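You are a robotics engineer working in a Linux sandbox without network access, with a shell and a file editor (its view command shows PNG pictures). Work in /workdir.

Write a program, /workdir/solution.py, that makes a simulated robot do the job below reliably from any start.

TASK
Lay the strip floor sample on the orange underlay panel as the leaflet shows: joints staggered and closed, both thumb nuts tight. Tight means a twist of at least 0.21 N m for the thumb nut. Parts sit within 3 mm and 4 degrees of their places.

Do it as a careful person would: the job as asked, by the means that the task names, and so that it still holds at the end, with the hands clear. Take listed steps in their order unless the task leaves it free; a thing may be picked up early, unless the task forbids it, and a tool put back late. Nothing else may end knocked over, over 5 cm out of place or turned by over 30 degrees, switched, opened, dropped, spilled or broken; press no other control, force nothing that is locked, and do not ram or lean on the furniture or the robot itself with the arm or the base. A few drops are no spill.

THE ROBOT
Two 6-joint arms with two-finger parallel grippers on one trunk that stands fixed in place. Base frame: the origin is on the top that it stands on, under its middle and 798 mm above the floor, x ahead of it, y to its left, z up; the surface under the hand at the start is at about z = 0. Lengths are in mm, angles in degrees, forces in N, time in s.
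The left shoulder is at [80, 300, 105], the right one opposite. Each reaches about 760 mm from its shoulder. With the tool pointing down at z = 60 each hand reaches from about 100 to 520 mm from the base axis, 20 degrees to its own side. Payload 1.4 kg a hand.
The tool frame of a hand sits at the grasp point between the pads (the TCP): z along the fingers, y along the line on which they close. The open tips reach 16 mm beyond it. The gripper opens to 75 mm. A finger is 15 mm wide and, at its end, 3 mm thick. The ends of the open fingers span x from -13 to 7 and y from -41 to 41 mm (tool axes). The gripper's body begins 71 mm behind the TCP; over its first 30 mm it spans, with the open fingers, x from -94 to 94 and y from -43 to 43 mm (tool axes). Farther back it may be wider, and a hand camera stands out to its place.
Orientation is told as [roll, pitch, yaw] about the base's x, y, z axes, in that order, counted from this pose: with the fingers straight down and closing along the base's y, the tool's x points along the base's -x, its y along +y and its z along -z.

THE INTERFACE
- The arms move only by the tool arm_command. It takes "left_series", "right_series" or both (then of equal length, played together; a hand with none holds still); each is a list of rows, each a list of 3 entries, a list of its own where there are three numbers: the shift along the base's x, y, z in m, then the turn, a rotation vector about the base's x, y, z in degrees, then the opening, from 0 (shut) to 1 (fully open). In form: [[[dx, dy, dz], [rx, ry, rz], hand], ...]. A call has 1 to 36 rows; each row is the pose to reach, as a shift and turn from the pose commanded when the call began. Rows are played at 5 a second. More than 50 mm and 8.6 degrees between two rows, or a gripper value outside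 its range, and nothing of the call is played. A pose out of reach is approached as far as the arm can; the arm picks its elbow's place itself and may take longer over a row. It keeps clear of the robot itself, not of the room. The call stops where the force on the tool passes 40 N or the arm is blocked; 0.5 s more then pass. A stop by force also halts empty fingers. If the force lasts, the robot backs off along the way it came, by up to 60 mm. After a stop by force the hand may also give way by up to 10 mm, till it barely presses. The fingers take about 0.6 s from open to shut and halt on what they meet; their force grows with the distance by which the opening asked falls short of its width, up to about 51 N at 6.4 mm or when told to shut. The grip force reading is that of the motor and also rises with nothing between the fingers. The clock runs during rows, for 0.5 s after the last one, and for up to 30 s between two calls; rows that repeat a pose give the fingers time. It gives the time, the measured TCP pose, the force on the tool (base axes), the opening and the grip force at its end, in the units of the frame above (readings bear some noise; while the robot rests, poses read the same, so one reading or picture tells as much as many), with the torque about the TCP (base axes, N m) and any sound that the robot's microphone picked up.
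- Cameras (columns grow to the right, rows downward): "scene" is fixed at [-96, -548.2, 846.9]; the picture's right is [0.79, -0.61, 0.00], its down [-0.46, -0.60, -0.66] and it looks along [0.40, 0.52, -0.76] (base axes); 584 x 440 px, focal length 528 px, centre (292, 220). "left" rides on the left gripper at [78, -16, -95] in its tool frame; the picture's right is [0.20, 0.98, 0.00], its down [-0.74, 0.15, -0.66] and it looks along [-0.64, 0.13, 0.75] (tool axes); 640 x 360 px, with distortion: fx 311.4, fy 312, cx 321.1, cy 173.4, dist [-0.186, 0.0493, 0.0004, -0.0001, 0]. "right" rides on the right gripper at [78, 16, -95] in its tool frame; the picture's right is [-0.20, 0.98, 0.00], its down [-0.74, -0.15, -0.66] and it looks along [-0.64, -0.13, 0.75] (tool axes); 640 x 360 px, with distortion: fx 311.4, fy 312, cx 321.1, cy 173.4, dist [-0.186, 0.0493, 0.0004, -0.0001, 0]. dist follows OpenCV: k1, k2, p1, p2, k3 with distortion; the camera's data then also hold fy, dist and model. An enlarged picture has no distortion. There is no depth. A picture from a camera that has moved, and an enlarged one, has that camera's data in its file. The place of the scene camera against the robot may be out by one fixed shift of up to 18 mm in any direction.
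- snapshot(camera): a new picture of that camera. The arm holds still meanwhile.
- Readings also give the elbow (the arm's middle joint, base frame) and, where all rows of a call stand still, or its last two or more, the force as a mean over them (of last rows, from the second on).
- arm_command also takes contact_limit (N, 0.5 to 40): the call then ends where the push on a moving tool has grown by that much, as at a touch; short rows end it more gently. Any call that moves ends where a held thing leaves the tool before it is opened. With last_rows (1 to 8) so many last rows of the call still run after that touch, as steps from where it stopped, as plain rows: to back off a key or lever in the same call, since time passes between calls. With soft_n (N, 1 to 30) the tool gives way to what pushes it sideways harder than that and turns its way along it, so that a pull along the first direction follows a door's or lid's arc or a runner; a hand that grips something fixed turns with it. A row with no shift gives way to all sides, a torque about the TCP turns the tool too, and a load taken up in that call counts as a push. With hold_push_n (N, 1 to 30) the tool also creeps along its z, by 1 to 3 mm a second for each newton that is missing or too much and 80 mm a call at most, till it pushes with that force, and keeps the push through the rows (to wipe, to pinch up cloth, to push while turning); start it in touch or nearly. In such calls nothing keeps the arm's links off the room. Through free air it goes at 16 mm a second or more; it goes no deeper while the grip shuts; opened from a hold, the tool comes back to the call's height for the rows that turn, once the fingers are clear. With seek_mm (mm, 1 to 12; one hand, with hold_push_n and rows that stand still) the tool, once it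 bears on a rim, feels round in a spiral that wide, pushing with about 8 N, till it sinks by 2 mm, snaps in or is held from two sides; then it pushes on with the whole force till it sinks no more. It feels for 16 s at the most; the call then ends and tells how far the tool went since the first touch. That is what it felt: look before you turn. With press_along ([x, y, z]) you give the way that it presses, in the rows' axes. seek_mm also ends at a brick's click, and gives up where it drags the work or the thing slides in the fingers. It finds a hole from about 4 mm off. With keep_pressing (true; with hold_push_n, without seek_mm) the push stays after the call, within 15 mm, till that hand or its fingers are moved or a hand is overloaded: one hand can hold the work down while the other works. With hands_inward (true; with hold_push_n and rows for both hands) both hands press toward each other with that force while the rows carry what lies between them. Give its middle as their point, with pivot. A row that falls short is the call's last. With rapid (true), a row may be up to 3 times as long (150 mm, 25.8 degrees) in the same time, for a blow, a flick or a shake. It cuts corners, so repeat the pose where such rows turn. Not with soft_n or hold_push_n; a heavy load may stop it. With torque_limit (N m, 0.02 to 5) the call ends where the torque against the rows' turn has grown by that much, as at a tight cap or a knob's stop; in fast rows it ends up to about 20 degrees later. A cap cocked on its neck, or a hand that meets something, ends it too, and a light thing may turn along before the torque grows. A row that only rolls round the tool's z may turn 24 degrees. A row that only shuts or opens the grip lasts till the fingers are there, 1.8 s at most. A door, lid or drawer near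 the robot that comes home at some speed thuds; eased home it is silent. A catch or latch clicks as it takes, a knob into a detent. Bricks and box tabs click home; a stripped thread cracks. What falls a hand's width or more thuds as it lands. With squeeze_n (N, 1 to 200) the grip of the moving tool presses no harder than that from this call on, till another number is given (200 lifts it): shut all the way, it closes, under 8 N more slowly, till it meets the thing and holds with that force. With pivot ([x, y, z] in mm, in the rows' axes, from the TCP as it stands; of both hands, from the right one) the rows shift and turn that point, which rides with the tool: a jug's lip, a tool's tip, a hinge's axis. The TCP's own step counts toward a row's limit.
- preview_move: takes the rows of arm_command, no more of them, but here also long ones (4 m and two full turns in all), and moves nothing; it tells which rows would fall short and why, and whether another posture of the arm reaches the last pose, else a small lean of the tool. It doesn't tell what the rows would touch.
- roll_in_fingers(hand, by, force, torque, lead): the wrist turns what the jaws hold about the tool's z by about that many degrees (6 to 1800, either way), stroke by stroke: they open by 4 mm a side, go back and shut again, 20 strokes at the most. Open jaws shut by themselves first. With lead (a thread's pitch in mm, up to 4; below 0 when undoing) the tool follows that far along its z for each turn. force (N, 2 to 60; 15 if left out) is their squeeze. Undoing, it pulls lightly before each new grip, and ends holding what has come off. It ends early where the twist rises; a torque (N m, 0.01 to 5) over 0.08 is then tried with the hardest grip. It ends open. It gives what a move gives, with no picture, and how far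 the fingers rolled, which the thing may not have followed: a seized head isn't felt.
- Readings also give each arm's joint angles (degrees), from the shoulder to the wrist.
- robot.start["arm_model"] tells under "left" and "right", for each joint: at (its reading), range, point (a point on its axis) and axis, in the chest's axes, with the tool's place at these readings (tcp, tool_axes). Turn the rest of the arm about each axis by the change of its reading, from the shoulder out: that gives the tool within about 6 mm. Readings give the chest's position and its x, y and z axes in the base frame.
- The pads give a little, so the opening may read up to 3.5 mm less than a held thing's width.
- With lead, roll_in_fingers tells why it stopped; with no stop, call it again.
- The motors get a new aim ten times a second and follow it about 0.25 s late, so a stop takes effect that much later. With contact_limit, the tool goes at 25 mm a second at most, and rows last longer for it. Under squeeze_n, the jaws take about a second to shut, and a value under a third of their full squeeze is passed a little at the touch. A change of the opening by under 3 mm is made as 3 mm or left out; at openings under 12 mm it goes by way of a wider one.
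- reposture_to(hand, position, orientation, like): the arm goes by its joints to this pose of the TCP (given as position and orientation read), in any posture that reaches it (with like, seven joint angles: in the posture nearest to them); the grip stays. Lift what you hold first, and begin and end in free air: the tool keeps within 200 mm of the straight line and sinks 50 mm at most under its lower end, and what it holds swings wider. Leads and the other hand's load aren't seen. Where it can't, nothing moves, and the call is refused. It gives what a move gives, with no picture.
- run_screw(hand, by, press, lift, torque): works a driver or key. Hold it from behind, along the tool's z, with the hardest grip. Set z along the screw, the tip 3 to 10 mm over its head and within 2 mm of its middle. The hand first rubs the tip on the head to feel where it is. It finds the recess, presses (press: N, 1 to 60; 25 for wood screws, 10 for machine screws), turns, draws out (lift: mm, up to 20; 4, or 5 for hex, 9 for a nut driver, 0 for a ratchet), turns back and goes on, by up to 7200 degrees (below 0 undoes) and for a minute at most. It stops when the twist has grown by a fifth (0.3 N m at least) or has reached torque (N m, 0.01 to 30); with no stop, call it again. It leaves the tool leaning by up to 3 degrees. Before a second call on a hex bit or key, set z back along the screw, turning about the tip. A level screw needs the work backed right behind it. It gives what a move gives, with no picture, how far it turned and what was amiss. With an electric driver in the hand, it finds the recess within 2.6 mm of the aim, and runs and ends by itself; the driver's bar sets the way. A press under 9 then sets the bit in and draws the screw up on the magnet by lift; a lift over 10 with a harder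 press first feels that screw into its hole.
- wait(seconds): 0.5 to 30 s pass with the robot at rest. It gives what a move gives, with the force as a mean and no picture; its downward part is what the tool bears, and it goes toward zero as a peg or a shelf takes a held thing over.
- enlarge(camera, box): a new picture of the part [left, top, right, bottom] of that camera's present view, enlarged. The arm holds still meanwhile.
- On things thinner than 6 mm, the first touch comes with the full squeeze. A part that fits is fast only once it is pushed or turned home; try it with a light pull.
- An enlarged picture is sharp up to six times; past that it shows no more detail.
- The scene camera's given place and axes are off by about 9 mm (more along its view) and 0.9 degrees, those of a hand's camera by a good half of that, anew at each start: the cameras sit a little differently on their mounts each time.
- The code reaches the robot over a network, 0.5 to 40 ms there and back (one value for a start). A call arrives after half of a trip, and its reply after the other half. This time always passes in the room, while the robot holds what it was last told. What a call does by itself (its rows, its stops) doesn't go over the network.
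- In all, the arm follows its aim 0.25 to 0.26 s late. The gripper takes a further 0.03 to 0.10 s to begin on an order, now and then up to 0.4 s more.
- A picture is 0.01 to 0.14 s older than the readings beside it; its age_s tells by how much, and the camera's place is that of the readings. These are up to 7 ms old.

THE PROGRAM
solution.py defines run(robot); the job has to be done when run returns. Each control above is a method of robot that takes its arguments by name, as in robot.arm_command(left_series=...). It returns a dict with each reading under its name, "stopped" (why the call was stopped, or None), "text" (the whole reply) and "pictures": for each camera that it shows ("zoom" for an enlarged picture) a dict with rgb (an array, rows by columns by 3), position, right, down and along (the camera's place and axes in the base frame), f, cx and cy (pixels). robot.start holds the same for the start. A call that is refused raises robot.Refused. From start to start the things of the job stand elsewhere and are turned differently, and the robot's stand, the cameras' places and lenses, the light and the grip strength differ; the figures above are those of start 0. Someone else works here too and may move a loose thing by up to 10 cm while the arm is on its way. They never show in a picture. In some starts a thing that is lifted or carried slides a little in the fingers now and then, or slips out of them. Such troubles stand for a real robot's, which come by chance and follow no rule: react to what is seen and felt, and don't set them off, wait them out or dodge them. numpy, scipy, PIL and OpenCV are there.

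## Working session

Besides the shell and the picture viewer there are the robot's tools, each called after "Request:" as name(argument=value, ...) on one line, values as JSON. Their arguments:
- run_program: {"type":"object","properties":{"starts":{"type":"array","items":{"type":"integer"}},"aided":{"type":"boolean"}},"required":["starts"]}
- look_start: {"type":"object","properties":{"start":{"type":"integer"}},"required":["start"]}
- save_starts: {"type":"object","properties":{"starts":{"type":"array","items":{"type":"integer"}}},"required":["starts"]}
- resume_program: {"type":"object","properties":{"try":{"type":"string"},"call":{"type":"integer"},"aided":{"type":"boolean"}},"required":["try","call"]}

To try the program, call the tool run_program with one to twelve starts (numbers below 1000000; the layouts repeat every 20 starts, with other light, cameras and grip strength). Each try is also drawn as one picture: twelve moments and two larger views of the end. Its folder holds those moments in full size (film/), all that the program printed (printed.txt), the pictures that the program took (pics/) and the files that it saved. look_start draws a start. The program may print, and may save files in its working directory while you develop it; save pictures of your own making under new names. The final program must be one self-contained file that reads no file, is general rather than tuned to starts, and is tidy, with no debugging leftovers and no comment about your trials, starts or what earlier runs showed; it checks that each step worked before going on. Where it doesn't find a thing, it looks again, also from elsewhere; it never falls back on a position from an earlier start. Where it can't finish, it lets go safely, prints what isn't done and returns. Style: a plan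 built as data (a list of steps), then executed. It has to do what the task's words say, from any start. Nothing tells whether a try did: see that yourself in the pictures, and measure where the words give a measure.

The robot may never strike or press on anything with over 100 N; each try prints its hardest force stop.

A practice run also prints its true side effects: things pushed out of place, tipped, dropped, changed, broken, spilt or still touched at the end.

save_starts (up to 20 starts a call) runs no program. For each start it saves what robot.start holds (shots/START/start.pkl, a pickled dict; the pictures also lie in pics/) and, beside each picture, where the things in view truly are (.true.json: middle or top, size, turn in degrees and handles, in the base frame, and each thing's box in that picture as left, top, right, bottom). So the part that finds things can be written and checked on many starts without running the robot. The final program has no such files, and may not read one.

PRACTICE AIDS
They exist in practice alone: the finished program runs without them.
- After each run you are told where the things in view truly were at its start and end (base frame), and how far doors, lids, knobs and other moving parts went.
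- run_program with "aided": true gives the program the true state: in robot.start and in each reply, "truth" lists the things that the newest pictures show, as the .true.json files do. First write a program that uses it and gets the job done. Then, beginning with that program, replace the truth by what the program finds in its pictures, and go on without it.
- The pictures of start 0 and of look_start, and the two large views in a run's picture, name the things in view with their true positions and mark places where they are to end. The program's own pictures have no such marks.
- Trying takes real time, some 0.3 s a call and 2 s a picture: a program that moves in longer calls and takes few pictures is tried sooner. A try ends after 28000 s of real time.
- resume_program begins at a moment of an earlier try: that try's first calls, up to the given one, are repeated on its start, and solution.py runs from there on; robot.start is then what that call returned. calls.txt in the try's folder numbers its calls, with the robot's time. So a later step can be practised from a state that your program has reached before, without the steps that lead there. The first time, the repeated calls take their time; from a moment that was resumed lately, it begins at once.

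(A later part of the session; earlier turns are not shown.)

Request:
run_program(starts=[100,114], aided=true)

```text
start 100: the program ran to its end; ended at 770 s after 459 calls; force stops 0; side effects: none; picture: runs/013_start100/film.png
truly, at the start (base frame, mm): underlay panel middle [327.0, 56.0, 36.0], turned -89.0 degrees; long floor strip middle [186.0, 276.0, 18.0], turned -70.0 degrees; short floor strip middle [143.0, -49.0, 18.0], turned -64.0 degrees; short floor strip middle [293.0, -339.0, 16.0], turned -92.0 degrees; long floor strip middle [288.0, 291.0, 18.0], turned -90.0 degrees; long floor strip middle [370.0, 293.0, 18.0], turned -89.0 degrees; short floor strip middle [208.0, -180.0, 18.0], turned -100.0 degrees; short floor strip middle [408.0, -213.0, 18.0], turned -151.0 degrees; long floor strip middle [480.0, 312.0, 18.0], turned 0.0 degrees; skirting board middle [306.0, 404.0, 34.0], turned 1.0 degrees; threshold bar middle [494.0, -332.0, 15.0], turned 178.0 degrees; thumb nut middle [518.0, 395.0, 12.0], turned -25.0 degrees; blue work board middle [328.0, 56.0, 5.0], turned -89.0 degrees; strip floor leaflet middle [676.0, 124.0, 133.0], turned -87.0 degrees; spirit level middle [630.0, -515.0, 26.0], turned 0.0 degrees
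truly, at the end (base frame, mm): underlay panel middle [339.0, 56.0, 36.0], turned -86.0 degrees; long floor strip middle [289.0, 5.0, 41.0], turned -86.0 degrees; short floor strip middle [335.0, -17.0, 41.0], turned -86.0 degrees; short floor strip middle [279.0, 126.0, 41.0], turned -85.0 degrees; long floor strip middle [326.0, 104.0, 41.0], turned -86.0 degrees; long floor strip middle [378.0, 12.0, 41.0], turned -86.0 degrees; short floor strip middle [369.0, 132.0, 41.0], turned -86.0 degrees; short floor strip middle [425.0, -9.0, 41.0], turned -86.0 degrees; long floor strip middle [416.0, 111.0, 41.0], turned -86.0 degrees; skirting board middle [306.0, 404.0, 34.0], turned 1.0 degrees; threshold bar middle [494.0, -332.0, 15.0], turned 178.0 degrees; thumb nut middle [519.0, 395.0, 11.0], turned -29.0 degrees; thumb nut middle [517.0, -204.0, 16.0], turned -82.0 degrees; spirit level middle [630.0, -515.0, 26.0], turned 0.0 degrees
row 3, left strip: the joint of the long strip doesn't close
row 3, right strip: the short strip doesn't lie as it should
cpu 42.6

start 114: the program ran to its end; ended at 803 s after 350 calls; force stops 0; side effects: sf long2 is still touched; picture: runs/013_start114/film.png
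truly, at the start (base frame, mm): underlay panel middle [391.0, -50.0, 36.0], turned -90.0 degrees; long floor strip middle [274.0, 186.0, 18.0], turned -91.0 degrees; short floor strip middle [196.0, -199.0, 17.0], turned 132.0 degrees; short floor strip middle [357.0, -261.0, 18.0], turned -89.0 degrees; long floor strip middle [357.0, 186.0, 18.0], turned -91.0 degrees; long floor strip middle [438.0, 186.0, 18.0], turned -90.0 degrees; short floor strip middle [439.0, -261.0, 18.0], turned -89.0 degrees; short floor strip middle [520.0, -261.0, 18.0], turned -90.0 degrees; long floor strip middle [521.0, 186.0, 18.0], turned -89.0 degrees; skirting board middle [329.0, 376.0, 11.0], turned -6.0 degrees; threshold bar middle [377.0, -366.0, 18.0], turned 0.0 degrees; thumb nut middle [591.0, 193.0, 9.0], turned -13.0 degrees; thumb nut middle [532.0, -441.0, 9.0], turned 129.0 degrees; blue work board middle [392.0, -50.0, 5.0], turned -90.0 degrees; strip floor leaflet middle [732.0, -77.0, 133.0], turned -93.0 degrees; spirit level middle [680.0, -615.0, 26.0], turned 0.0 degrees
truly, at the end (base frame, mm): underlay panel middle [391.0, -50.0, 36.0], turned -90.0 degrees; long floor strip middle [275.0, 186.0, 18.0], turned -91.0 degrees; short floor strip middle [196.0, -199.0, 17.0], turned 132.0 degrees; long floor strip middle [304.0, 590.0, 270.0], turned 144.0 degrees; long floor strip middle [438.0, 186.0, 18.0], turned -90.0 degrees; short floor strip middle [439.0, -261.0, 18.0], turned -89.0 degrees; short floor strip middle [520.0, -261.0, 18.0], turned -90.0 degrees; long floor strip middle [521.0, 186.0, 18.0], turned -89.0 degrees; skirting board middle [329.0, 376.0, 11.0], turned -6.0 degrees; threshold bar middle [377.0, -366.0, 18.0], turned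 0.0 degrees; thumb nut middle [591.0, 193.0, 9.0], turned -13.0 degrees; thumb nut middle [532.0, -441.0, 9.0], turned 129.0 degrees
row 1, left strip: no place to put the long strip down
row 1, left strip: no place to put the long strip down
row 1, left strip: no place to put the long strip down
row 1, left strip: no place to put the long strip down
row 1, left strip: no place to put the long strip down
row 1, left strip: no place to put the long strip down
Stopped: no place to put the long strip down. Not done: row 1, left strip; row 1, right strip; row 2, left strip; row 2, right strip; row 3, left strip; row 3, right strip; row 4, left strip; row 4, right strip.
cpu 142.3
```

```bash
cd /workdir; dev/lg 100 '   glide|   settle|.*panel panel|width|.*last |.*held ' | head -120; echo; dev/lg 114 | head -30
```

```text
[1] refind panel s0.73 e[0.76 0.79] n1907 [0.41 0.49 -0.16 0.01 0.05 0.04] t 106.5
STEP row 1, left strip
move long strip left 1.8 False [-1.1 0. 19.61 0. -12. 0. ]
[2] inspect long strip s0.70 e[0.85 0.7 ] n266 [1.33 -0.77 -1.14 0.03 -0.59 0.08] t 128.7
move long strip left 2.4 False [-1.1 0. 22.61 0. -12. 0. ]
down at [-0.48 -1.95 0.82 0.41 -0.09 0.01]
[9] laid long strip s0.81 e[0.44 0.82] n138 [0.54 -2.5 -0.05 -0.03 0. -1.52] t 169.0
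laid at [0.06 -2.5 -0.05 -0.03 0. -1.52]
[11] laid long strip s0.70 e[0.33 0.66] n114 [-0.49 -0.6 0.06 0.05 0.01 -0.36] t 185.0
laid at [-0.43 -0.6 0.06 0.05 0.01 -0.36]
STEP row 1, right strip
move short strip right 2.0 False [1.1 -0. 19.61 18.82 -0. 179.01]
[12] inspect short strip s0.81 e[0.88 0.79] n211 [-0.43 -0.75 -0.08 0.51 0.18 0.04] t 195.0
move short strip right 2.0 False [1.1 -0. 19.61 18.82 -0. 179.01]
down at [-0.94 -1.47 1.11 0.33 0.16 -0.2 ]
[19] laid short strip s0.68 e[0.62 0.62] n109 [0.62 -0.78 -0.09 -0.06 -0.05 0.62] t 231.0
laid at [-0.32 -0.78 -0.09 -0.06 -0.05 0.62]
[21] laid short strip s0.71 e[0.65 0.65] n105 [-0.06 -0.01 0.05 0.06 -0.01 0.15] t 241.3
laid at [-0.39 -0.01 0.05 0.06 -0.01 0.15]
STEP row 2, left strip
move short strip left 3.3 False [-2.14 0. 22.88 0. -18. 0. ]
[22] inspect short strip s0.71 e[0.68 0.72] n202 [-0.53 -0.59 -0.44 -0.91 0.33 0.17] t 253.6
move short strip left 3.4 False [-2.14 0. 22.88 0. -18. 0. ]
down at [1. -0.64 0.47 0.29 0.03 0.6 ]
[29] laid short strip s0.79 e[0.68 0.81] n108 [0.52 -2.04 -0.03 -0.01 0.02 -1.48] t 292.4
laid at [1.52 -2.04 -0.03 -0.01 0.02 -1.48]
[31] laid short strip s0.70 e[0.57 0.71] n110 [-0.86 -1.31 -0. -0.04 0. -0.65] t 303.3
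laid at [0.67 -1.31 -0. -0.04 0. -0.65]
[33] laid short strip s0.79 e[0.63 0.68] n59 [0.13 -0.8 -0.03 0. -0.01 -0.35] t 314.5
laid at [0.79 -0.8 -0.03 0. -0.01 -0.35]
STEP row 2, right strip
move long strip left 3.4 False [-10.05 0. 19.14 0. -6. 0. ]
[34] inspect long strip s0.75 e[0.51 0.75] n264 [-0.93 -0.24 0.4 -0.21 0.18 0.19] t 319.8
move long strip left 3.4 False [-10.05 0. 19.14 0. -6. 0. ]
down at [-1.37 -0.74 0.83 0.21 -0.05 0.04]
[41] laid long strip s0.76 e[0.63 0.79] n131 [1.2 -2.01 -0.03 -0.02 -0.01 -0.99] t 359.0
laid at [-0.17 -2.01 -0.03 -0.02 -0.01 -0.99]
[43] laid long strip s0.83 e[0.72 0.49] n70 [0.55 -1.06 -0.1 0. -0. -0.26] t 370.1
laid at [0.38 -1.06 -0.1 0. -0. -0.26]
[45] laid long strip s0.83 e[0.73 0.33] n65 [0.13 -0.55 -0.07 -0.01 -0.02 0.18] t 386.0
laid at [0.5 -0.55 -0.07 -0.01 -0.02 0.18]
STEP row 3, left strip
move long strip left 2.2 False [11. 0. 18.5 0. 0. 0. ]
[46] inspect long strip s0.77 e[0.45 0.63] n264 [-0.01 0.84 -2.98 0.54 -0.83 -0.02] t 391.2
move long strip left 2.8 False [1. 0. 21.5 0. 0. 0. ]
down at [-9.99 -0.75 6.61 1.32 4.72 -0.14]
down at [0.78 -0.34 0.47 0.14 -0.3 0. ]
[57] laid long strip s0.80 e[0.55 0.67] n97 [-0.95 -1.41 -0. -0.01 -0.06 -0.64] t 442.6
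laid at [-0.17 -1.41 -0. -0.01 -0.06 -0.64]
[59] laid long strip s0.76 e[0.57 0.6 ] n74 [-0.2 -1.05 0.02 0. -0.07 -0.23] t 456.2
laid at [-0.37 -1.05 0.02 0. -0.07 -0.23]
[61] laid long strip s0.77 e[0.33 0.79] n84 [0.74 -0.96 -0.05 -0.02 -0.01 -0.32] t 467.2
laid at [0.38 -0.96 -0.05 -0.02 -0.01 -0.32]
[63] laid long strip s0.76 e[0.56 0.77] n83 [0.03 -0.97 -0.04 -0. -0.02 -0.35] t 478.6
laid at [0.41 -0.97 -0.04 -0. -0.02 -0.35]
TROUBLE row 3, left strip the joint of the long strip doesn't close
[64] refind panel s0.80 e[0.83 0.75] n1497 [-0.38 -0.04 0.08 -0.05 0.03 0.05] t 512.7
[66] laid long strip s0.79 e[0.8 0.33] n112 [-0.09 -1.1 -0.08 -0.02 -0.01 -0.12] t 525.3
laid at [0.82 -1.1 -0.08 -0.02 -0.01 -0.12]
[68] laid long strip s0.81 e[0.81 0.61] n102 [0.04 -0.86 0.03 -0.01 0.01 -0.05] t 541.3
laid at [0.86 -0.86 0.03 -0.01 0.01 -0.05]
STEP row 3, right strip
move short strip right 2.9 False [1.1 -0. 19.61 18.82 -0. 179.01]
[69] inspect short strip s0.71 e[0.55 0.57] n218 [0.97 -1.69 -0.61 -0.43 0.11 0.18] t 551.8
move short strip right 3.5 False [1.1 -0. 22.61 18.82 -0. 179.01]
down at [-0.77 0.59 0.46 0.01 -0.26 0.08]
[76] laid short strip s0.21 e[0.45 0.41] n72 [1.05 -1.79 -0.01 -0. -0.01 0.32] t 587.8
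TROUBLE row 3, right strip the short strip doesn't lie as it should
[77] refind panel s0.71 e[0.73 0.8 ] n1442 [-0.8 12.76 0.01 0.02 0.01 3.31] t 621.4
[79] laid short strip s0.79 e[0.79 0.74] n92 [0.55 -1.18 -0.01 -0.01 -0.01 0.4 ] t 635.8
laid at [0.81 -1.18 -0.01 -0.01 -0.01 0.4 ]
[81] laid short strip s0.81 e[0.77 0.33] n55 [0.44 -1.19 -0.02 -0. -0. 0.07] t 646.8
laid at [1.25 -1.19 -0.02 -0. -0. 0.07]
[83] laid short strip s0.80 e[0.75 0.33] n52 [0.28 -1.3 -0.03 -0.01 -0. -0.12] t 658.0
laid at [1.53 -1.3 -0.03 -0.01 -0. -0.12]
[85] laid short strip s0.77 e[0.76 0.54] n90 [-0.31 -0.99 -0.03 -0.01 -0. -0.01] t 669.1
laid at [1.22 -0.99 -0.03 -0.01 -0. -0.01]
STEP row 4, left strip
move short strip right 5.4 False [20.05 -0. 19.14 9.42 -0. 179.75]
[86] inspect short strip s0.87 e[0.78 0.76] n183 [-0.53 -1.85 0.03 2.06 0.53 0.5 ] t 675.0
move short strip right 5.3 False [20.05 -0. 19.14 9.42 -0. 179.75]
down at [1.89 0.18 0.19 -0.01 -0.03 -0.04]
[93] laid short strip s0.67 e[0.77 0.55] n113 [1.17 -0.26 -0.03 -0.05 0.01 0.02] t 714.1
laid at [3.06 -0.26 -0.03 -0.05 0.01 0.02]
STEP row 4, right strip
move long strip left 4.7 False [9.95 0. 22.14 0. -6. 0. ]
[94] inspect long strip s0.77 e[0.79 0.84] n260 [-0.33 -0.04 0.87 -0.1 -0.21 -0.14] t 726.3
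move long strip left 4.2 False [9.95 0. 19.14 0. -6. 0. ]
down at [-0.47 -0.39 0.68 0.12 -0.21 -0.27]
[101] laid long strip s0.80 e[0.77 0.33] n74 [-0.45 -0.72 -0.05 -0.02 -0.02 0.06] t 767.0
laid at [-0.92 -0.72 -0.05 -0.02 -0.02 0.06]
TRUE long floor strip [47.4 -53.4 32. ] 0.0 0
TRUE short floor strip [72.5 -9.1 32. ] 0.0 0
TRUE short floor strip [-74. -55. 32.] 1.0 0
TRUE long floor strip [-48.8 -9.6 32. ] 0.0 0
TRUE long floor strip [46.6 35.8 32. ] 0.0 0
TRUE short floor strip [-73.7 35.2 32. ] 0.0 0
TRUE short floor strip [70.8 81.3 32. ] 0.0 0
TRUE long floor strip [-49.5 80.6 32. ] 0.0 0

[1] refind panel s0.84 e[0.76 0.84] n1738 [0.05 0.02 -0.06 0. -0.04 -0.02] t 104.5
STEP row 1, left strip
move long strip left 2.5 False [-3.15 0. 19.96 0. -24. 0. ]
[2] inspect long strip s0.75 e[0.75 0.71] n265 [-0.25 -1.63 1.72 -0.62 0.4 0.08] t 129.4
move long strip left 2.6 False [-3.15 0. 19.96 0. -24. 0. ]
[3] last long strip s0.94 e[0.33 0.78] n85 [-0.1 1.26 -1.54 -0.29 -0.37 -0.05] t 131.8
 glide left [0.12 0.14 -1.95 -0.28 0.32 -0.18] [-0.5, -0.3, 0.0]
 glide left [-0.23 0.03 -0.24 -0.09 0.13 -0.19] [-0.4, 0.6, 0.1]
width 49.1 50.4
 glide left [1.9 -0.89 3.9 -0.31 -0.59 0.16] [0.4, -0.3, -0.8]
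[4] panel panel s0.81 e[0.33 0.86] n109 [-0.52 -0.06 1.09 -0.02 -0.24 -0.05] t 140.7
[5] held long strip s0.77 e[0.73 0.58] n70 [1.52 0.26 1.73 0.62 -0.7 -0.31] t 140.7
TROUBLE row 1, left strip no place to put the long strip down
[6] refind panel s0.67 e[0.48 0.77] n1532 [-0.83 0.23 0.75 -0.05 0.06 0.08] t 175.5
[7] refind panel s0.61 e[0.42 0.7 ] n1570 [0.3 0.03 0.28 0.05 -0.12 -0.04] t 204.9
[8] refind panel s0.65 e[0.47 0.82] n1731 [0.29 -0.09 -0.07 0.04 -0.14 -0.09] t 237.6
[9] refind panel s0.71 e[0.53 0.83] n1771 [-0.06 0.08 -0.06 0.07 -0.16 0.02] t 267.9
[10] refind panel s0.71 e[0.52 0.83] n1771 [-0. -0. -0.07 0.08 -0.16 0. ] t 267.9
TROUBLE row 1, left strip no place to put the long strip down
[11] refind panel s0.70 e[0.45 0.9 ] n1315 [0.15 0.04 -0.55 -0.16 0.01 0.1 ] t 312.4
[12] refind panel s0.61 e[0.43 0.91] n1354 [-0.09 -0.11 -0.4 -0.18 0.02 0.02] t 340.2
[13] refind panel s0.63 e[0.42 0.89] n1373 [-0.11 -0.14 0.08 -0.01 -0.07 -0. ] t 372.0
[14] refind panel s0.63 e[0.42 0.89] n1370 [-0.01 -0. 0.08 -0.01 -0.07 -0. ] t 398.2
[15] refind panel s0.63 e[0.42 0.89] n1370 [0.01 0.01 0.07 -0.01 -0.07 -0. ] t 398.2
TROUBLE row 1, left strip no place to put the long strip down
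[16] refind panel s0.69 e[0.52 0.84] n1613 [0.03 -0.2 0.26 -0.08 0.14 -0.08] t 442.4
[17] refind panel s0.68 e[0.52 0.81] n1585 [-0.1 -0.03 0.61 -0.19 -0.03 0.04] t 474.1
[18] refind panel s0.72 e[0.51 0.72] n1554 [-0.04 -0.09 0.73 -0.24 -0.01 0.05] t 504.4
[19] refind panel s0.72 e[0.51 0.72] n1554 [0. -0. 0.73 -0.23 -0.01 -0. ] t 531.5
[20] refind panel s0.72 e[0.51 0.72] n1557 [-0.01 0.01 0.73 -0.24 -0.01 0.01] t 531.5
```

```bash
cd /workdir && wc -l src/*.py && cat build.py && cat src/s1_geom.py src/s2_shapes.py
```

```text
  121 src/s1_geom.py
  159 src/s2_shapes.py
  316 src/s3_vision.py
  232 src/s4_arm.py
  418 src/s5_cell.py
  244 src/s6_find.py
  173 src/s7_grips.py
  213 src/s8_skills.py
  103 src/s9_job.py
 1979 total
import sys,glob
final='final' in sys.argv
out=[]
for f in sorted(glob.glob('/workdir/src/s*.py')):
    L=open(f).read().rstrip('\n').split('\n')
    if final: L=[l for l in L if not l.rstrip().endswith('#dev')]
    out.append('\n'.join(L))
txt='\n\n\n'.join(out)+'\n'
if not final:
    txt=txt.replace('import itertools\n','import itertools, sys\nsys.path.insert(0,"/workdir/dev")\nimport hooks as dev\n',1)+'\ndev.attach(globals())\n'
    for a in sys.argv[1:]:
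        if a.endswith('.py'): txt+='\n'+open(a).read()
open('/workdir/dev/sol.py','w').write(txt)
if 'lib' not in sys.argv: open('/workdir/solution.py','w').write(txt)
"""Lays the strip floor sample: eight strips, the skirting, the threshold bar and two thumb nuts.

The hand cameras find the panel, which then serves as the target that calibrates both arms.
Every part is found by fitting its edges to pictures, is measured again in the hand, and is
looked at once more where it ends. Lengths are in mm and angles in degrees; a pose is a 4 x 4
matrix, and most functions take whole arrays of poses.
"""
import collections
import itertools

import cv2
import numpy as np
from scipy.optimize import linprog
from scipy.spatial.transform import Rotation


class Trouble(Exception):
    """A step did not work; it may be tried again."""


# ---------------------------------------------------------------- poses

RAD = np.pi / 180
X, Y, Z = 0, 1, 2


def spin(axis, angle):
    """The turn about one coordinate axis."""
    angle = np.asarray(angle, float) * RAD
    i, j = (axis + 1) % 3, (axis + 2) % 3
    pose = np.zeros(angle.shape + (4, 4))
    pose[..., axis, axis] = pose[..., 3, 3] = 1
    pose[..., i, i] = pose[..., j, j] = np.cos(angle)
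    pose[..., j, i] = np.sin(angle)
    pose[..., i, j] = -pose[..., j, i]
    return pose


def shift(x=0, y=0, z=0):
    place = np.stack(np.broadcast_arrays(x, y, z), -1)
    pose = np.tile(np.eye(4), place.shape[:-1] + (1, 1))
    pose[..., :3, 3] = place
    return pose


def twist(step):
    """The pose for a shift and a rotation vector, six numbers in all."""
    step = np.array(step, float)
    pose = shift(step[..., 0], step[..., 1], step[..., 2])
    turn = Rotation.from_rotvec(step[..., 3:].reshape(-1, 3) * RAD).as_matrix()
    pose[..., :3, :3] = turn.reshape(step.shape[:-1] + (3, 3))
    return pose


def untwist(pose):
    turn = Rotation.from_matrix(pose[..., :3, :3].reshape(-1, 3, 3)).as_rotvec() / RAD
    return np.concatenate([pose[..., :3, 3], turn.reshape(pose.shape[:-2] + (3,))], -1)


def inv(pose):
    back = np.zeros_like(pose)
    back[..., :3, :3] = np.swapaxes(pose[..., :3, :3], -1, -2)
    back[..., :3, 3:] = -back[..., :3, :3] @ pose[..., :3, 3:]
    back[..., 3, 3] = 1
    return back


def apply(pose, points):
    """A point or a list of points, carried by each pose."""
    points = np.asarray(points, float)
    origin = pose[..., :3, 3] if points.ndim == 1 else pose[..., None, :3, 3]
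    return points @ np.swapaxes(pose[..., :3, :3], -1, -2) + origin


def flat(x, y, z, yaw):
    """A level pose."""
    return shift(x, y, z) @ spin(Z, yaw)


def yaw_of(pose):
    return np.arctan2(pose[..., 1, 0], pose[..., 0, 0]) / RAD


def tilt_of(pose):
    return np.arccos(np.clip(pose[..., 2, 2], -1, 1)) / RAD


def levelled(pose, z):
    return flat(pose[0, 3], pose[1, 3], z, yaw_of(pose))


def norm(vectors):
    return np.linalg.norm(vectors, axis=-1)


def unit(vectors):
    return vectors / np.maximum(norm(vectors), 1e-9)[..., None]


def between(start, end):
    """The shift and the turn, both in the outer axes, that lead from one pose to another."""
    step = untwist(end @ inv(start))
    step[..., :3] = end[..., :3, 3] - start[..., :3, 3]
    return step


def stepped(pose, step):
    """The pose after a shift and a turn about its own origin, both in the outer axes."""
    step = np.asarray(step, float)
    after = twist(step) @ pose
    after[..., :3, 3] = pose[..., :3, 3] + step[..., :3]
    return after


def grid(*axes):
    """All combinations of the given values, one column for each list."""
    return np.stack(np.meshgrid(*axes, indexing="ij"), -1).reshape(-1, len(axes)).astype(float)


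def spaced(low, high, gap):
    return np.linspace(low, high, int(np.ceil(abs(high - low) / gap)) + 1)
# ---------------------------------------------------------------- the things of the job
# The panel's frame lies under its middle, with y toward its wall. A part's frame lies under its
# middle too, with the same axes as the panel once the part is laid.

BOARD_TOP = 9.0
UNDERLAY, RAIL_TOP, WALL_TOP, STUD_TOP, DOWEL_TOP = 22.2, 30.5, 40.6, 50.0, 54.0
RAIL_X, WALL_Y = 121.0, 105.6
STUD_X, STUD_Y, DOWEL_X, DOWEL_Y = 90.0, -100.7, 80.0, 114.4
STRIP_HEIGHT, ROW_PITCH, NUT_HEIGHT = 18.0, 45.0, 14.0


class Shape:
    """A rigid model: points on edges for fitting, faces that hide, and boxes to keep clear of."""

    def __init__(self, name, gap):
        self.name, self.gap = name, gap
        self.edges, self.faces, self.boxes = [], [], []

    def edge(self, start, end, normal, other_normal, outline_only=False):
        self.edges.append((start, end, normal, other_normal, outline_only))

    def prism(self, profile, low, high, axis=X, round_=False, ends=(True, True), skip=()):
        """An anticlockwise profile drawn out along an axis; skip lists corners that don't show."""
        def place(point, along):
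            return np.roll([along, point[0], point[1]], axis).astype(float)

        profile = np.array(profile, float)
        sides = np.roll(profile, -1, 0) - profile
        normals = [place(unit(np.array([side[1], -side[0]])), 0) for side in sides]
        forward = place((0, 0), 1)
        for i, (corner, side) in enumerate(zip(profile, sides)):
            if i not in skip:
                self.edge(place(corner, low), place(corner, high), normals[i - 1], normals[i], round_)
            for shown, along, normal in zip(ends, (low, high), (-forward, forward)):
                if shown:
                    self.edge(place(corner, along), place(corner + side, along), normals[i], normal)
            self.faces.append((place(corner, low), place(side, 0), forward * (high - low)))
        return self

    def rod(self, x, y, radius, low, high, sides=12, **options):
        angles = (np.arange(sides) + 0.5) * 2 * np.pi / sides
        profile = np.c_[x + radius * np.cos(angles), y + radius * np.sin(angles)]
        return self.prism(profile, low, high, Z, True, **options)

    def ring(self, x, y, radius, z, sides=12):
        """The rim of a hole or of a pin's end."""
        angles = np.arange(sides + 1) * 2 * np.pi / sides
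        points = np.c_[x + radius * np.cos(angles), y + radius * np.sin(angles), np.full(sides + 1, z)]
        for start, end in zip(points, points[1:]):
            self.edge(start, end, (0, 0, 1), (0, 0, 1))
        return self

    def box(self, xs, ys, zs):
        self.boxes.append(grid(xs, ys, zs))
        return self

    def done(self):
        start, end, first, second, outline_only = (np.array(column) for column in zip(*self.edges))
        counts = np.maximum(1, np.round(norm(end - start) / self.gap)).astype(int)
        edge = np.repeat(np.arange(len(counts)), counts)
        share = np.concatenate([(np.arange(count) + 0.5) / count for count in counts])
        self.points = start[edge] + (end - start)[edge] * share[:, None]
        self.steps = ((end - start) / counts[:, None])[edge]
        self.normals = np.stack([first[edge], second[edge]]).astype(float)
        self.outline_only = outline_only[edge]
        self.faces = np.array(self.faces)
        corners = np.concatenate(self.boxes)
        self.low, self.high = corners.min(0), corners.max(0)
        self.corners = grid(*zip(self.low, self.high))
        self.centre = (self.low + self.high) / 2
        self.radius = norm(self.high - self.centre)
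        return self


def panel_shape():
    shape = Shape("panel", 7)
    x, y = 131.0, 127.5
    shape.prism([(-y, 0), (y, 0), (y, UNDERLAY), (-y, UNDERLAY)], -x, x)
    shape.edges = [edge for edge in shape.edges if min(edge[0][Z], edge[1][Z]) < 1]
    shape.edge((-RAIL_X, -y, UNDERLAY), (RAIL_X, -y, UNDERLAY), (0, 0, 1), (0, -1, 0))
    shape.edge((-RAIL_X, -y, 18), (RAIL_X, -y, 18), (0, -1, 0), (0, -1, 0))
    shape.prism([(WALL_Y, UNDERLAY), (y, UNDERLAY), (y, WALL_TOP), (WALL_Y, WALL_TOP)], -x, x, skip=[1])
    shape.edges = [edge for edge in shape.edges
                   if not (edge[0][Z] == edge[1][Z] == UNDERLAY and edge[0][X] == edge[1][X])]
    shape.box((-x, x), (-y, y), (0, UNDERLAY)).box((-x, x), (WALL_Y, y), (0, WALL_TOP))
    for side in (-1, 1):
        a, b = sorted((side * (RAIL_X + 0.3), side * x))
        shape.prism([(UNDERLAY, a), (RAIL_TOP, a), (RAIL_TOP, b), (UNDERLAY, b)], -y, WALL_Y, Y,
                    ends=(True, False), skip=[3 if side > 0 else 0])
        shape.box((a, b), (-y, y), (0, RAIL_TOP))
        for px, py, radius, foot, top in ((side * STUD_X, STUD_Y, 4, STUD_TOP - 11, STUD_TOP),
                                          (side * DOWEL_X, DOWEL_Y, 3, WALL_TOP, DOWEL_TOP)):
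            shape.rod(px, py, radius, foot, top - 1.4, ends=(False, False)).ring(px, py, radius - 1.2, top, 8)
            shape.box((px - radius, px + radius), (py - radius, py + radius), (0, top))
    return shape.done()


def strip_shape(name, length):
    x = length / 2
    profile = [(-20, 0), (25, 0), (25, 5.8), (19, 5.8), (19, 12.2), (25, 12.2), (25, 18), (-20, 18),
               (-20, 11.6), (-25, 11.3), (-25, 6.7), (-20, 6.4)]
    shape = Shape(name, 6).prism(profile, -x, x)
    return shape.box((-x, x), (-20, 25), (0, 18)).box((-x, x), (-25, -20), (6.4, 11.6)).done()


def skirting_shape():
    profile = [(-11, 0), (11, 0), (11, 50), (3, 50), (-1, 44), (-8, 41), (-11, 36.2)]
    return Shape("skirting", 7).prism(profile, -120, 120).box((-120, 120), (-11, 11), (0, 50)).done()


def threshold_shape():
    profile = [(-24.5, 0), (19, 0), (19, 12.8), (24.5, 12.8), (24.5, 18), (-14.2, 18), (-24.5, 10.2)]
    shape = Shape("threshold bar", 7).prism(profile, -120, 120)
    shape.ring(-STUD_X, 0, 4.75, 18).ring(STUD_X, 0, 4.75, 18)
    return shape.box((-120, 120), (-24.5, 24.5), (0, 18)).done()


def nut_shape():
    shape = Shape("thumb nut", 4).rod(0, 0, 14.8, 5, NUT_HEIGHT, 24).rod(0, 0, 8, 0, 5, 16, ends=(True, False))
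    return shape.ring(0, 0, 4.25, NUT_HEIGHT).box((-15, 15), (-15, 15), (0, NUT_HEIGHT)).done()


def board_shape():
    profile = [(-190, 0), (190, 0), (190, BOARD_TOP), (-190, BOARD_TOP)]
    shape = Shape("board", 14).prism(profile, -380, 380, skip=[0, 1])
    return shape.box((-380, 380), (-190, 190), (0, BOARD_TOP)).done()


def leaflet_shape():
    """The leaflet in its own plane: the frame lies on its lower edge, with y up along its face."""
    shape = Shape("leaflet", 12).prism([(0, -1), (288, -1), (288, 0), (0, 0)], -210, 210, skip=[0, 1])
    return shape.box((-210, 210), (0, 288), (-1, 0)).done()


PANEL, BOARD, LEAFLET = panel_shape(), board_shape(), leaflet_shape()
LONG, SHORT = strip_shape("long strip", 145), strip_shape("short strip", 95)
SKIRTING, THRESHOLD, NUT = skirting_shape(), threshold_shape(), nut_shape()
LEAFLET_SLOPE = 67.0


class Thing:
    """A shape at a pose, with how well the pictures bore that pose out."""

    def __init__(self, shape, pose, score=0.0):
        self.shape, self.pose, self.score = shape, pose, score

    @property
    def centre(self):
        return apply(self.pose, self.shape.centre)

    @property
    def corners(self):
        return apply(self.pose, self.shape.corners)

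    @property
    def faces(self):
        faces = self.shape.faces @ self.pose[:3, :3].T
        faces[:, 0] += self.pose[:3, 3]
        return faces
```

```bash
cd /workdir && cat src/s3_vision.py
```

```text
# ---------------------------------------------------------------- pictures and edge fitting

FEATURES = np.array([[1 / 3, 0.8, -0.8], [1 / 3, 0.0, 1.6], [1 / 3, -0.8, -0.8]], np.float32)


class View:
    """A picture with its camera's pose and the part of it that the fingers cover."""

    def __init__(self, picture, pose):
        self.rgb = np.ascontiguousarray(picture["rgb"], np.uint8)
        self.focal = np.array([picture["f"], picture.get("fy") or picture["f"]], float)
        self.middle = np.array([picture["cx"], picture["cy"]], float) - 0.5
        self.bend = np.array(picture.get("dist", np.zeros(5)), float)
        self.size = np.array(self.rgb.shape[1::-1])
        self.pose = pose
        self.covered = np.zeros(self.rgb.shape[:2], np.uint8)

    @property
    def eye(self):
        return self.pose[:3, 3]

    def lens(self, local):
        """The pixels of points that are given in the camera's frame."""
        flat_ = np.clip(local[..., :2] / np.maximum(local[..., 2:], 1), -1.7, 1.7)
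        r2 = (flat_ ** 2).sum(-1, keepdims=True)
        k1, k2, p1, p2, k3 = self.bend
        skew = 2 * flat_[..., :1] * flat_[..., 1:] * (p1, p2) + (r2 + 2 * flat_ ** 2) * (p2, p1)
        return (flat_ * (1 + r2 * (k1 + r2 * (k2 + r2 * k3))) + skew) * self.focal + self.middle

    def pixels(self, points):
        return self.lens(apply(inv(self.pose), points))

    def cover(self, hulls, margin):
        """Marks what convex bodies, given in the camera's frame, hide."""
        self.covered[:] = 0
        for hull in (hull for hull in hulls if hull[:, Z].max() > 20):
            outline = cv2.convexHull(np.round(self.lens(hull)).astype(np.int32))
            cv2.fillConvexPoly(self.covered, outline, 1)
            cv2.polylines(self.covered, [outline], True, 1, max(1, int(2 * margin * self.focal[0] / 110)))

    def shows(self, pixels, border=3):
        inside = ((pixels > border) & (pixels < self.size - 1 - border)).all(-1)
        at = np.clip(pixels, 0, self.size - 1).astype(int)
        return inside & (self.covered[at[..., 1], at[..., 0]] == 0)

    def colours(self, pixels):
        """The colours at a two-dimensional array of pixels."""
        return cv2.remap(self.rgb, pixels.astype(np.float32), None, cv2.INTER_LINEAR,
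                         borderMode=cv2.BORDER_REPLICATE).astype(np.float32)


def hidden(eye, points, faces):
    """Which points lie behind one of the parallelograms (corner, side, side)."""
    corner, u, v = faces[:, 0], faces[:, 1], faces[:, 2]
    normal = np.cross(u, v)
    area = (normal ** 2).sum(1, keepdims=True)
    rays, offset = points - eye, eye - corner
    share = -(offset * normal).sum(1) / (rays @ normal.T + 1e-9)
    hit = (share > 0) & (share < 1 - 0.6 / norm(rays)[:, None])
    for axis in (np.cross(v, normal) / area, np.cross(normal, u) / area):
        along = (offset * axis).sum(1) + share * (rays @ axis.T)
        hit &= (along > 0) & (along < 1)
    return hit.any(1)


def visible_edges(thing, view, others):
    """The numbers of the thing's edge points that the view shows, and which are on its outline."""
    shape = thing.shape
    facing = (unit(apply(inv(thing.pose), view.eye) - shape.points) * shape.normals).sum(-1)
    outline = (facing[0] > 0) != (facing[1] > 0)
    points = apply(thing.pose, shape.points)
    shown = np.where(shape.outline_only, outline, facing.max(0) > 0.02) & view.shows(view.pixels(points))
    index = np.flatnonzero(shown)
    if len(index):
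        ray = thing.centre - view.eye
        faces = [thing.faces]
        for other in others:
            to_other = other.centre - view.eye
            nearest_on_ray = ray * np.clip(to_other @ ray / (ray @ ray), 0, 1)
            if norm(to_other - nearest_on_ray) < other.shape.radius + shape.radius:
                faces.append(other.faces)
        index = index[~hidden(view.eye, points[index], np.concatenate(faces))]
    return index, outline[index]


class Probe:
    """Short lines across a thing's visible edges, and the edges that the pictures have on them.

    Offsets along a line count in its own unit, a little over a pixel. The rows of slope tell how
    far each edge moves along its line for a twist of the thing in its own frame.
    """

    def __init__(self, thing, views, others):
        self.lines = []
        columns = [(np.zeros((0, 6)), np.zeros(0), np.zeros(0, int), np.zeros(0, int))]
        for number, view in enumerate(views):
            index, outline = visible_edges(thing, view, others)
            local, to_camera = thing.shape.points[index], inv(view.pose) @ thing.pose
            pixels = view.lens(apply(to_camera, local))
            moves = np.stack([view.lens(apply(to_camera, local + axis * 0.01)) - pixels
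                              for axis in np.eye(3)], -1) * 100
            along = (moves @ thing.shape.steps[index][..., None])[..., 0]
            size = np.hypot(1, 0.25 * view.focal[0] / apply(to_camera, local)[:, Z])[:, None]
            across = unit(along)[:, ::-1] * (1, -1)
            pull = (across[:, None] @ moves)[:, 0] / size
            keep = norm(along) > 0.8
            if keep.any():
                self.lines.append((view, pixels[keep], along[keep], (across * size)[keep]))
                columns.append((np.c_[pull, np.cross(local, pull) * RAD][keep], np.where(outline, 1, 0.7)[keep],
                                index[keep], np.full(keep.sum(), number)))
        self.slope, self.weight, self.index, self.view = (np.concatenate(part) for part in zip(*columns))

    def read(self, reach):
        """Finds the peaks of contrast within that reach: their offsets and their strengths, 0 to 1."""
        offsets = np.arange(-reach - 1.5, reach + 1.6, 0.5)[:, None]
        colours = np.concatenate([
            sum(view.colours((pixels + along * share)[:, None] + across[:, None] * offsets)
                for share in (-0.36, -0.12, 0.12, 0.36))
            for view, pixels, along, across in self.lines]) / 4
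        self.dazzled = colours[:, np.abs(offsets[:, 0]) <= 2].min((1, 2)) > 228
        profiles = colours @ FEATURES
        brightness = (profiles[:, 4:, 0] + profiles[:, :-4, 0]) / 2 + 25
        contrast = norm(profiles[:, 4:] - profiles[:, :-4])
        before, here, after = contrast[:, :-2], contrast[:, 1:-1], contrast[:, 2:]
        nudge = np.clip((before - after) / np.minimum(2 * (before + after - 2 * here), -1e-6), -0.5, 0.5)
        level = (here / brightness[:, 1:-1]) ** 2
        self.reach = reach
        self.offset = offsets[3:-3, 0] + nudge / 2
        self.strength = np.where((here >= before) & (here > after), level / (level + 0.06 ** 2), 0)
        return self

    def match(self, width, moved=0):
        """For each line the best peak near the model's edge: its offset and its worth."""
        worth = self.strength * np.exp(-((self.offset - np.reshape(moved, (-1, 1))) / width) ** 2 / 2)
        best = np.arange(len(worth)), worth.argmax(1)
        return self.offset[best], worth[best]

    def search(self, spread, effort):
        """The twist, likely under that covariance, that lays the most edges on peaks."""
        random = np.random.default_rng(0)
        root = np.linalg.cholesky(spread)
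        slope = (self.slope @ root).astype(np.float32)
        count, length = self.strength.shape
        stiffness = slope.T @ slope / count
        best = None
        for width, trials in ((3, 1500), (2, 600), (1.2, 400), (0.8, 300)):
            trials = int(trials * effort)
            reward = np.zeros((count, length), np.float32)
            for lag in range(-int(width * 4), int(width * 4) + 1):
                reward = np.maximum(reward, np.roll(self.strength, lag, 1) * np.exp(-(lag / 2 / width) ** 2 / 2))
            reward = (reward - reward.mean(1, keepdims=True)) * self.weight[:, None]
            reward[:, [0, -1]] = 0
            for share in (1, 0.7, 0.4):
                if best is None:
                    tried = np.r_[np.zeros((1, 6)), random.standard_normal((2 * trials, 6)) * 0.9]
                else:
                    jump = np.linalg.cholesky(np.linalg.inv(stiffness / (width * share) ** 2 + 4 * np.eye(6)))
                    parents = best[(random.random(trials) ** 2 * len(best)).astype(int)]
                    tried = np.r_[best, parents + random.standard_normal((trials, 6)) @ jump.T]
                at = np.clip((tried.astype(np.float32) @ slope.T + self.reach) * 2 + 0.5, 0, length - 1)
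                total = reward.ravel()[at.astype(np.int32) + np.arange(count, dtype=np.int32) * length].sum(1)
                best = tried[np.argsort((tried ** 2).sum(1) - total)[:int(12 * width)]]
        return root @ best[0]


def fit(thing, views, spread, others=(), effort=1.0):
    """Moves the thing onto the edges in the views, and scores the match from 0 to 1.

    spread holds the standard deviations, or the covariance, of its pose in its own frame. The
    thing also gets the scores of its two ends, and what the pictures alone tell of its pose, as
    an information matrix.
    """
    spread = np.array(spread, float)
    spread = np.diag(spread ** 2) if spread.ndim == 1 else spread
    others = [other for other in others if other is not thing]
    start, prior, wide = thing.pose, np.linalg.inv(spread), spread
    thing.score, thing.ends, thing.seen, thing.information = 0.0, [0.0], 0, np.zeros((6, 6))
    for stage in ("wide", "narrow", "fine", "final"):
        probe = Probe(thing, views, others)
        if len(probe.slope) < 12:
            return thing
        reach = 3 * np.percentile(np.sqrt((probe.slope @ wide * probe.slope).sum(1)), 80)
        if stage == "wide" or (stage == "narrow" and reach > 4):
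            reach = int(np.clip(reach, 5, 45 if stage == "wide" else 9))
            step, wide = probe.read(reach).search(wide, effort), wide * 0.1
        else:
            probe.read(4)
            so_far, step = untwist(inv(start) @ thing.pose), np.zeros(6)
            for width in (1.4, 1.0, 0.8) if stage != "final" else (0.8, 0.7):
                offset, worth = probe.match(width, probe.slope @ step)
                weight = worth / 0.7 ** 2
                thing.information = probe.slope.T @ (probe.slope * weight[:, None])
                step = np.linalg.solve(thing.information + prior, probe.slope.T @ (weight * offset) - prior @ so_far)
        thing.pose = thing.pose @ twist(step)
    worth = probe.match(0.9, probe.slope @ step)[1]
    weight = np.where(probe.dazzled, 0.1, probe.weight)
    thing.score, thing.seen = np.average(worth, weights=weight), len(worth)
    along = thing.shape.points[probe.index, X] / thing.shape.high[X]
    thing.ends = [(worth[end] @ weight[end] + 1) / (weight[end].sum() + 3) for end in (along < -0.98, along > 0.98)]
    return thing


def level_spread(pose, across, up, tilt, yaw):
    """The covariance, in a thing's own frame, for deviations that are given in the table's axes."""
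    axes = np.kron(np.eye(2), pose[:3, :3])
    return axes.T @ np.diag(np.array([across, across, up, tilt, tilt, yaw], float) ** 2) @ axes


def best_views(thing, views, count):
    """The views that show the thing best."""
    def worth(view):
        ray = view.eye - thing.centre
        shown = view.shows(view.pixels(apply(thing.pose, thing.shape.points[::5]))).mean()
        return shown * view.focal[0] * np.sqrt(max(ray[Z], 0) / norm(ray)) / norm(ray)

    ranked = sorted(((worth(view), number) for number, view in enumerate(views)), reverse=True)
    return [views[number] for value, number in ranked[:count] if value > 0.08]


class Overhead:
    """A part of the table as a raster, on which views are drawn as if seen from straight above."""

    def __init__(self, low, high, cell):
        self.low, self.cell = np.array(low[:2], float), cell
        self.xs, self.ys = np.meshgrid(np.arange(low[0], high[0], cell), np.arange(low[1], high[1], cell))

    def points(self, z):
        return np.stack([self.xs, self.ys, np.full(self.xs.shape, z)], -1)

    def picture(self, view, z):
        """The view's colours on the plane at that height, and where it shows that plane."""
        pixels = view.pixels(self.points(z))
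        return view.colours(pixels), view.shows(pixels)

    def layers(self, views, z):
        """For each view the window of the raster that it sees steeply, its colours and their weights."""
        for view in views:
            height = view.eye[Z] - z
            low = np.maximum((view.eye[:2] - 1.2 * height - self.low) / self.cell, 0).astype(int)
            high = np.maximum((view.eye[:2] + 1.2 * height - self.low) / self.cell, 0).astype(int)
            window = np.s_[low[1]:high[1], low[0]:high[0]]
            points = self.points(z)[window]
            if min(points.shape) >= 3:
                pixels, distance = view.pixels(points), norm(points - view.eye)
                shown = cv2.erode(view.shows(pixels).astype(np.uint8), np.ones((3, 3)))
                yield window, view.colours(pixels), shown * (height / distance) ** 3 * np.minimum(400 / distance, 1.3) ** 2

    def blend(self, views, z, feature):
        """The mean of a feature of red, green and blue on the plane at that height; nan where nothing shows it."""
        total, weights = np.zeros(self.xs.shape), np.zeros(self.xs.shape)
        for window, colours, weight in self.layers(views, z):
            total[window] += weight * feature(*np.moveaxis(colours + 5, -1, 0))
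            weights[window] += weight
        return total / np.where(weights > 0.02, weights, np.nan)

    def edges(self, views, heights):
        """The edges on which the views agree at one of the heights, as strength times exp(2i angle)."""
        best = np.zeros(self.xs.shape, complex)
        for z in heights:
            total, weights = np.zeros(self.xs.shape, complex), np.full(self.xs.shape, 0.25)
            for window, colours, weight in self.layers(views, z):
                features = colours @ FEATURES
                slopes = cv2.Sobel(features, -1, 1, 0) + 1j * cv2.Sobel(features, -1, 0, 1)
                tensor = (slopes ** 2).sum(-1) / (4 * features[..., 0] + 100) ** 2
                total[window] += weight * tensor / (np.abs(tensor) + 0.15 ** 2)
                weights[window] += weight
            best = np.where(np.abs(total / weights) > np.abs(best), total / weights, best)
        return best

    def under(self, thing, margin):
        """The cells under a level thing."""
        local = np.abs(apply(inv(thing.pose), self.points(0)) - thing.shape.centre)[..., :2]
        return (local < (thing.shape.high - thing.shape.centre)[:2] + margin).all(-1)

    def stamp(self, size, yaw, margin=4):
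        """For the cells round the middle of a rectangle, how far they lie beyond its ends and its sides."""
        reach = int((np.hypot(*size) / 2 + margin) / self.cell)
        steps = np.arange(-reach, reach + 1) * self.cell
        local = apply(spin(Z, -yaw), np.stack([*np.meshgrid(steps, steps), np.zeros((len(steps),) * 2)], -1))
        return np.abs(local[..., X]) - size[0] / 2, np.abs(local[..., Y]) - size[1] / 2

    def mean(self, values, weights):
        return cv2.filter2D(values.astype(np.float32), -1, (weights / weights.sum()).astype(np.float32),
                            borderType=cv2.BORDER_CONSTANT)

    def filled(self, merit, size, yaw):
        """The mean merit within a rectangle round each cell."""
        return self.mean(merit, np.clip(0.5 - np.maximum(*self.stamp(size, yaw)) / self.cell, 0, 1))

    def stands_out(self, values, size, yaw, gap):
        """How far the values within a rectangle round each cell exceed those beyond a gap round it."""
        beyond, known = np.maximum(*self.stamp(size, yaw, gap + 10)), ~np.isnan(values)
        inner, outer = (self.mean(np.nan_to_num(values), zone) / np.maximum(self.mean(known, zone), 1e-3)
                        for zone in (beyond < 0, (beyond > gap) & (beyond < gap + 10)))
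        return (inner - outer) * (self.mean(known, beyond < gap + 10) > 0.7)

    def outlined(self, edges, size, yaw):
        """How well the edges draw a rectangle round each cell."""
        ends, sides = self.stamp(size, yaw)
        across = (edges * np.exp(-2j * yaw * RAD)).real
        return (0.4 * self.mean(across, np.exp(-(ends / 1.8) ** 2) * (sides < 0))
                - 0.6 * self.mean(across, np.exp(-(sides / 2.2) ** 2) * (ends < 0)))

    def peaks(self, rating, yaws, count=1, allowed=True, apart=(22, 22)):
        """The best places and yaws by a rating that gives a map for each yaw: rows of merit, x, y, yaw."""
        best, turned = np.full(self.xs.shape, -9.0), np.zeros(self.xs.shape)
        for yaw in yaws:
            merit = np.where(allowed, rating(yaw), -9)
            turned, best = np.where(merit > best, yaw, turned), np.maximum(best, merit)
        found = []
        for _ in range(count):
            at = np.unravel_index(best.argmax(), best.shape)
            found.append((best[at], self.xs[at], self.ys[at], turned[at]))
            local = apply(inv(flat(self.xs[at], self.ys[at], 0, turned[at])), self.points(0))
            best[norm(local[..., :2] / apart) < 1] = -9
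        return found
```

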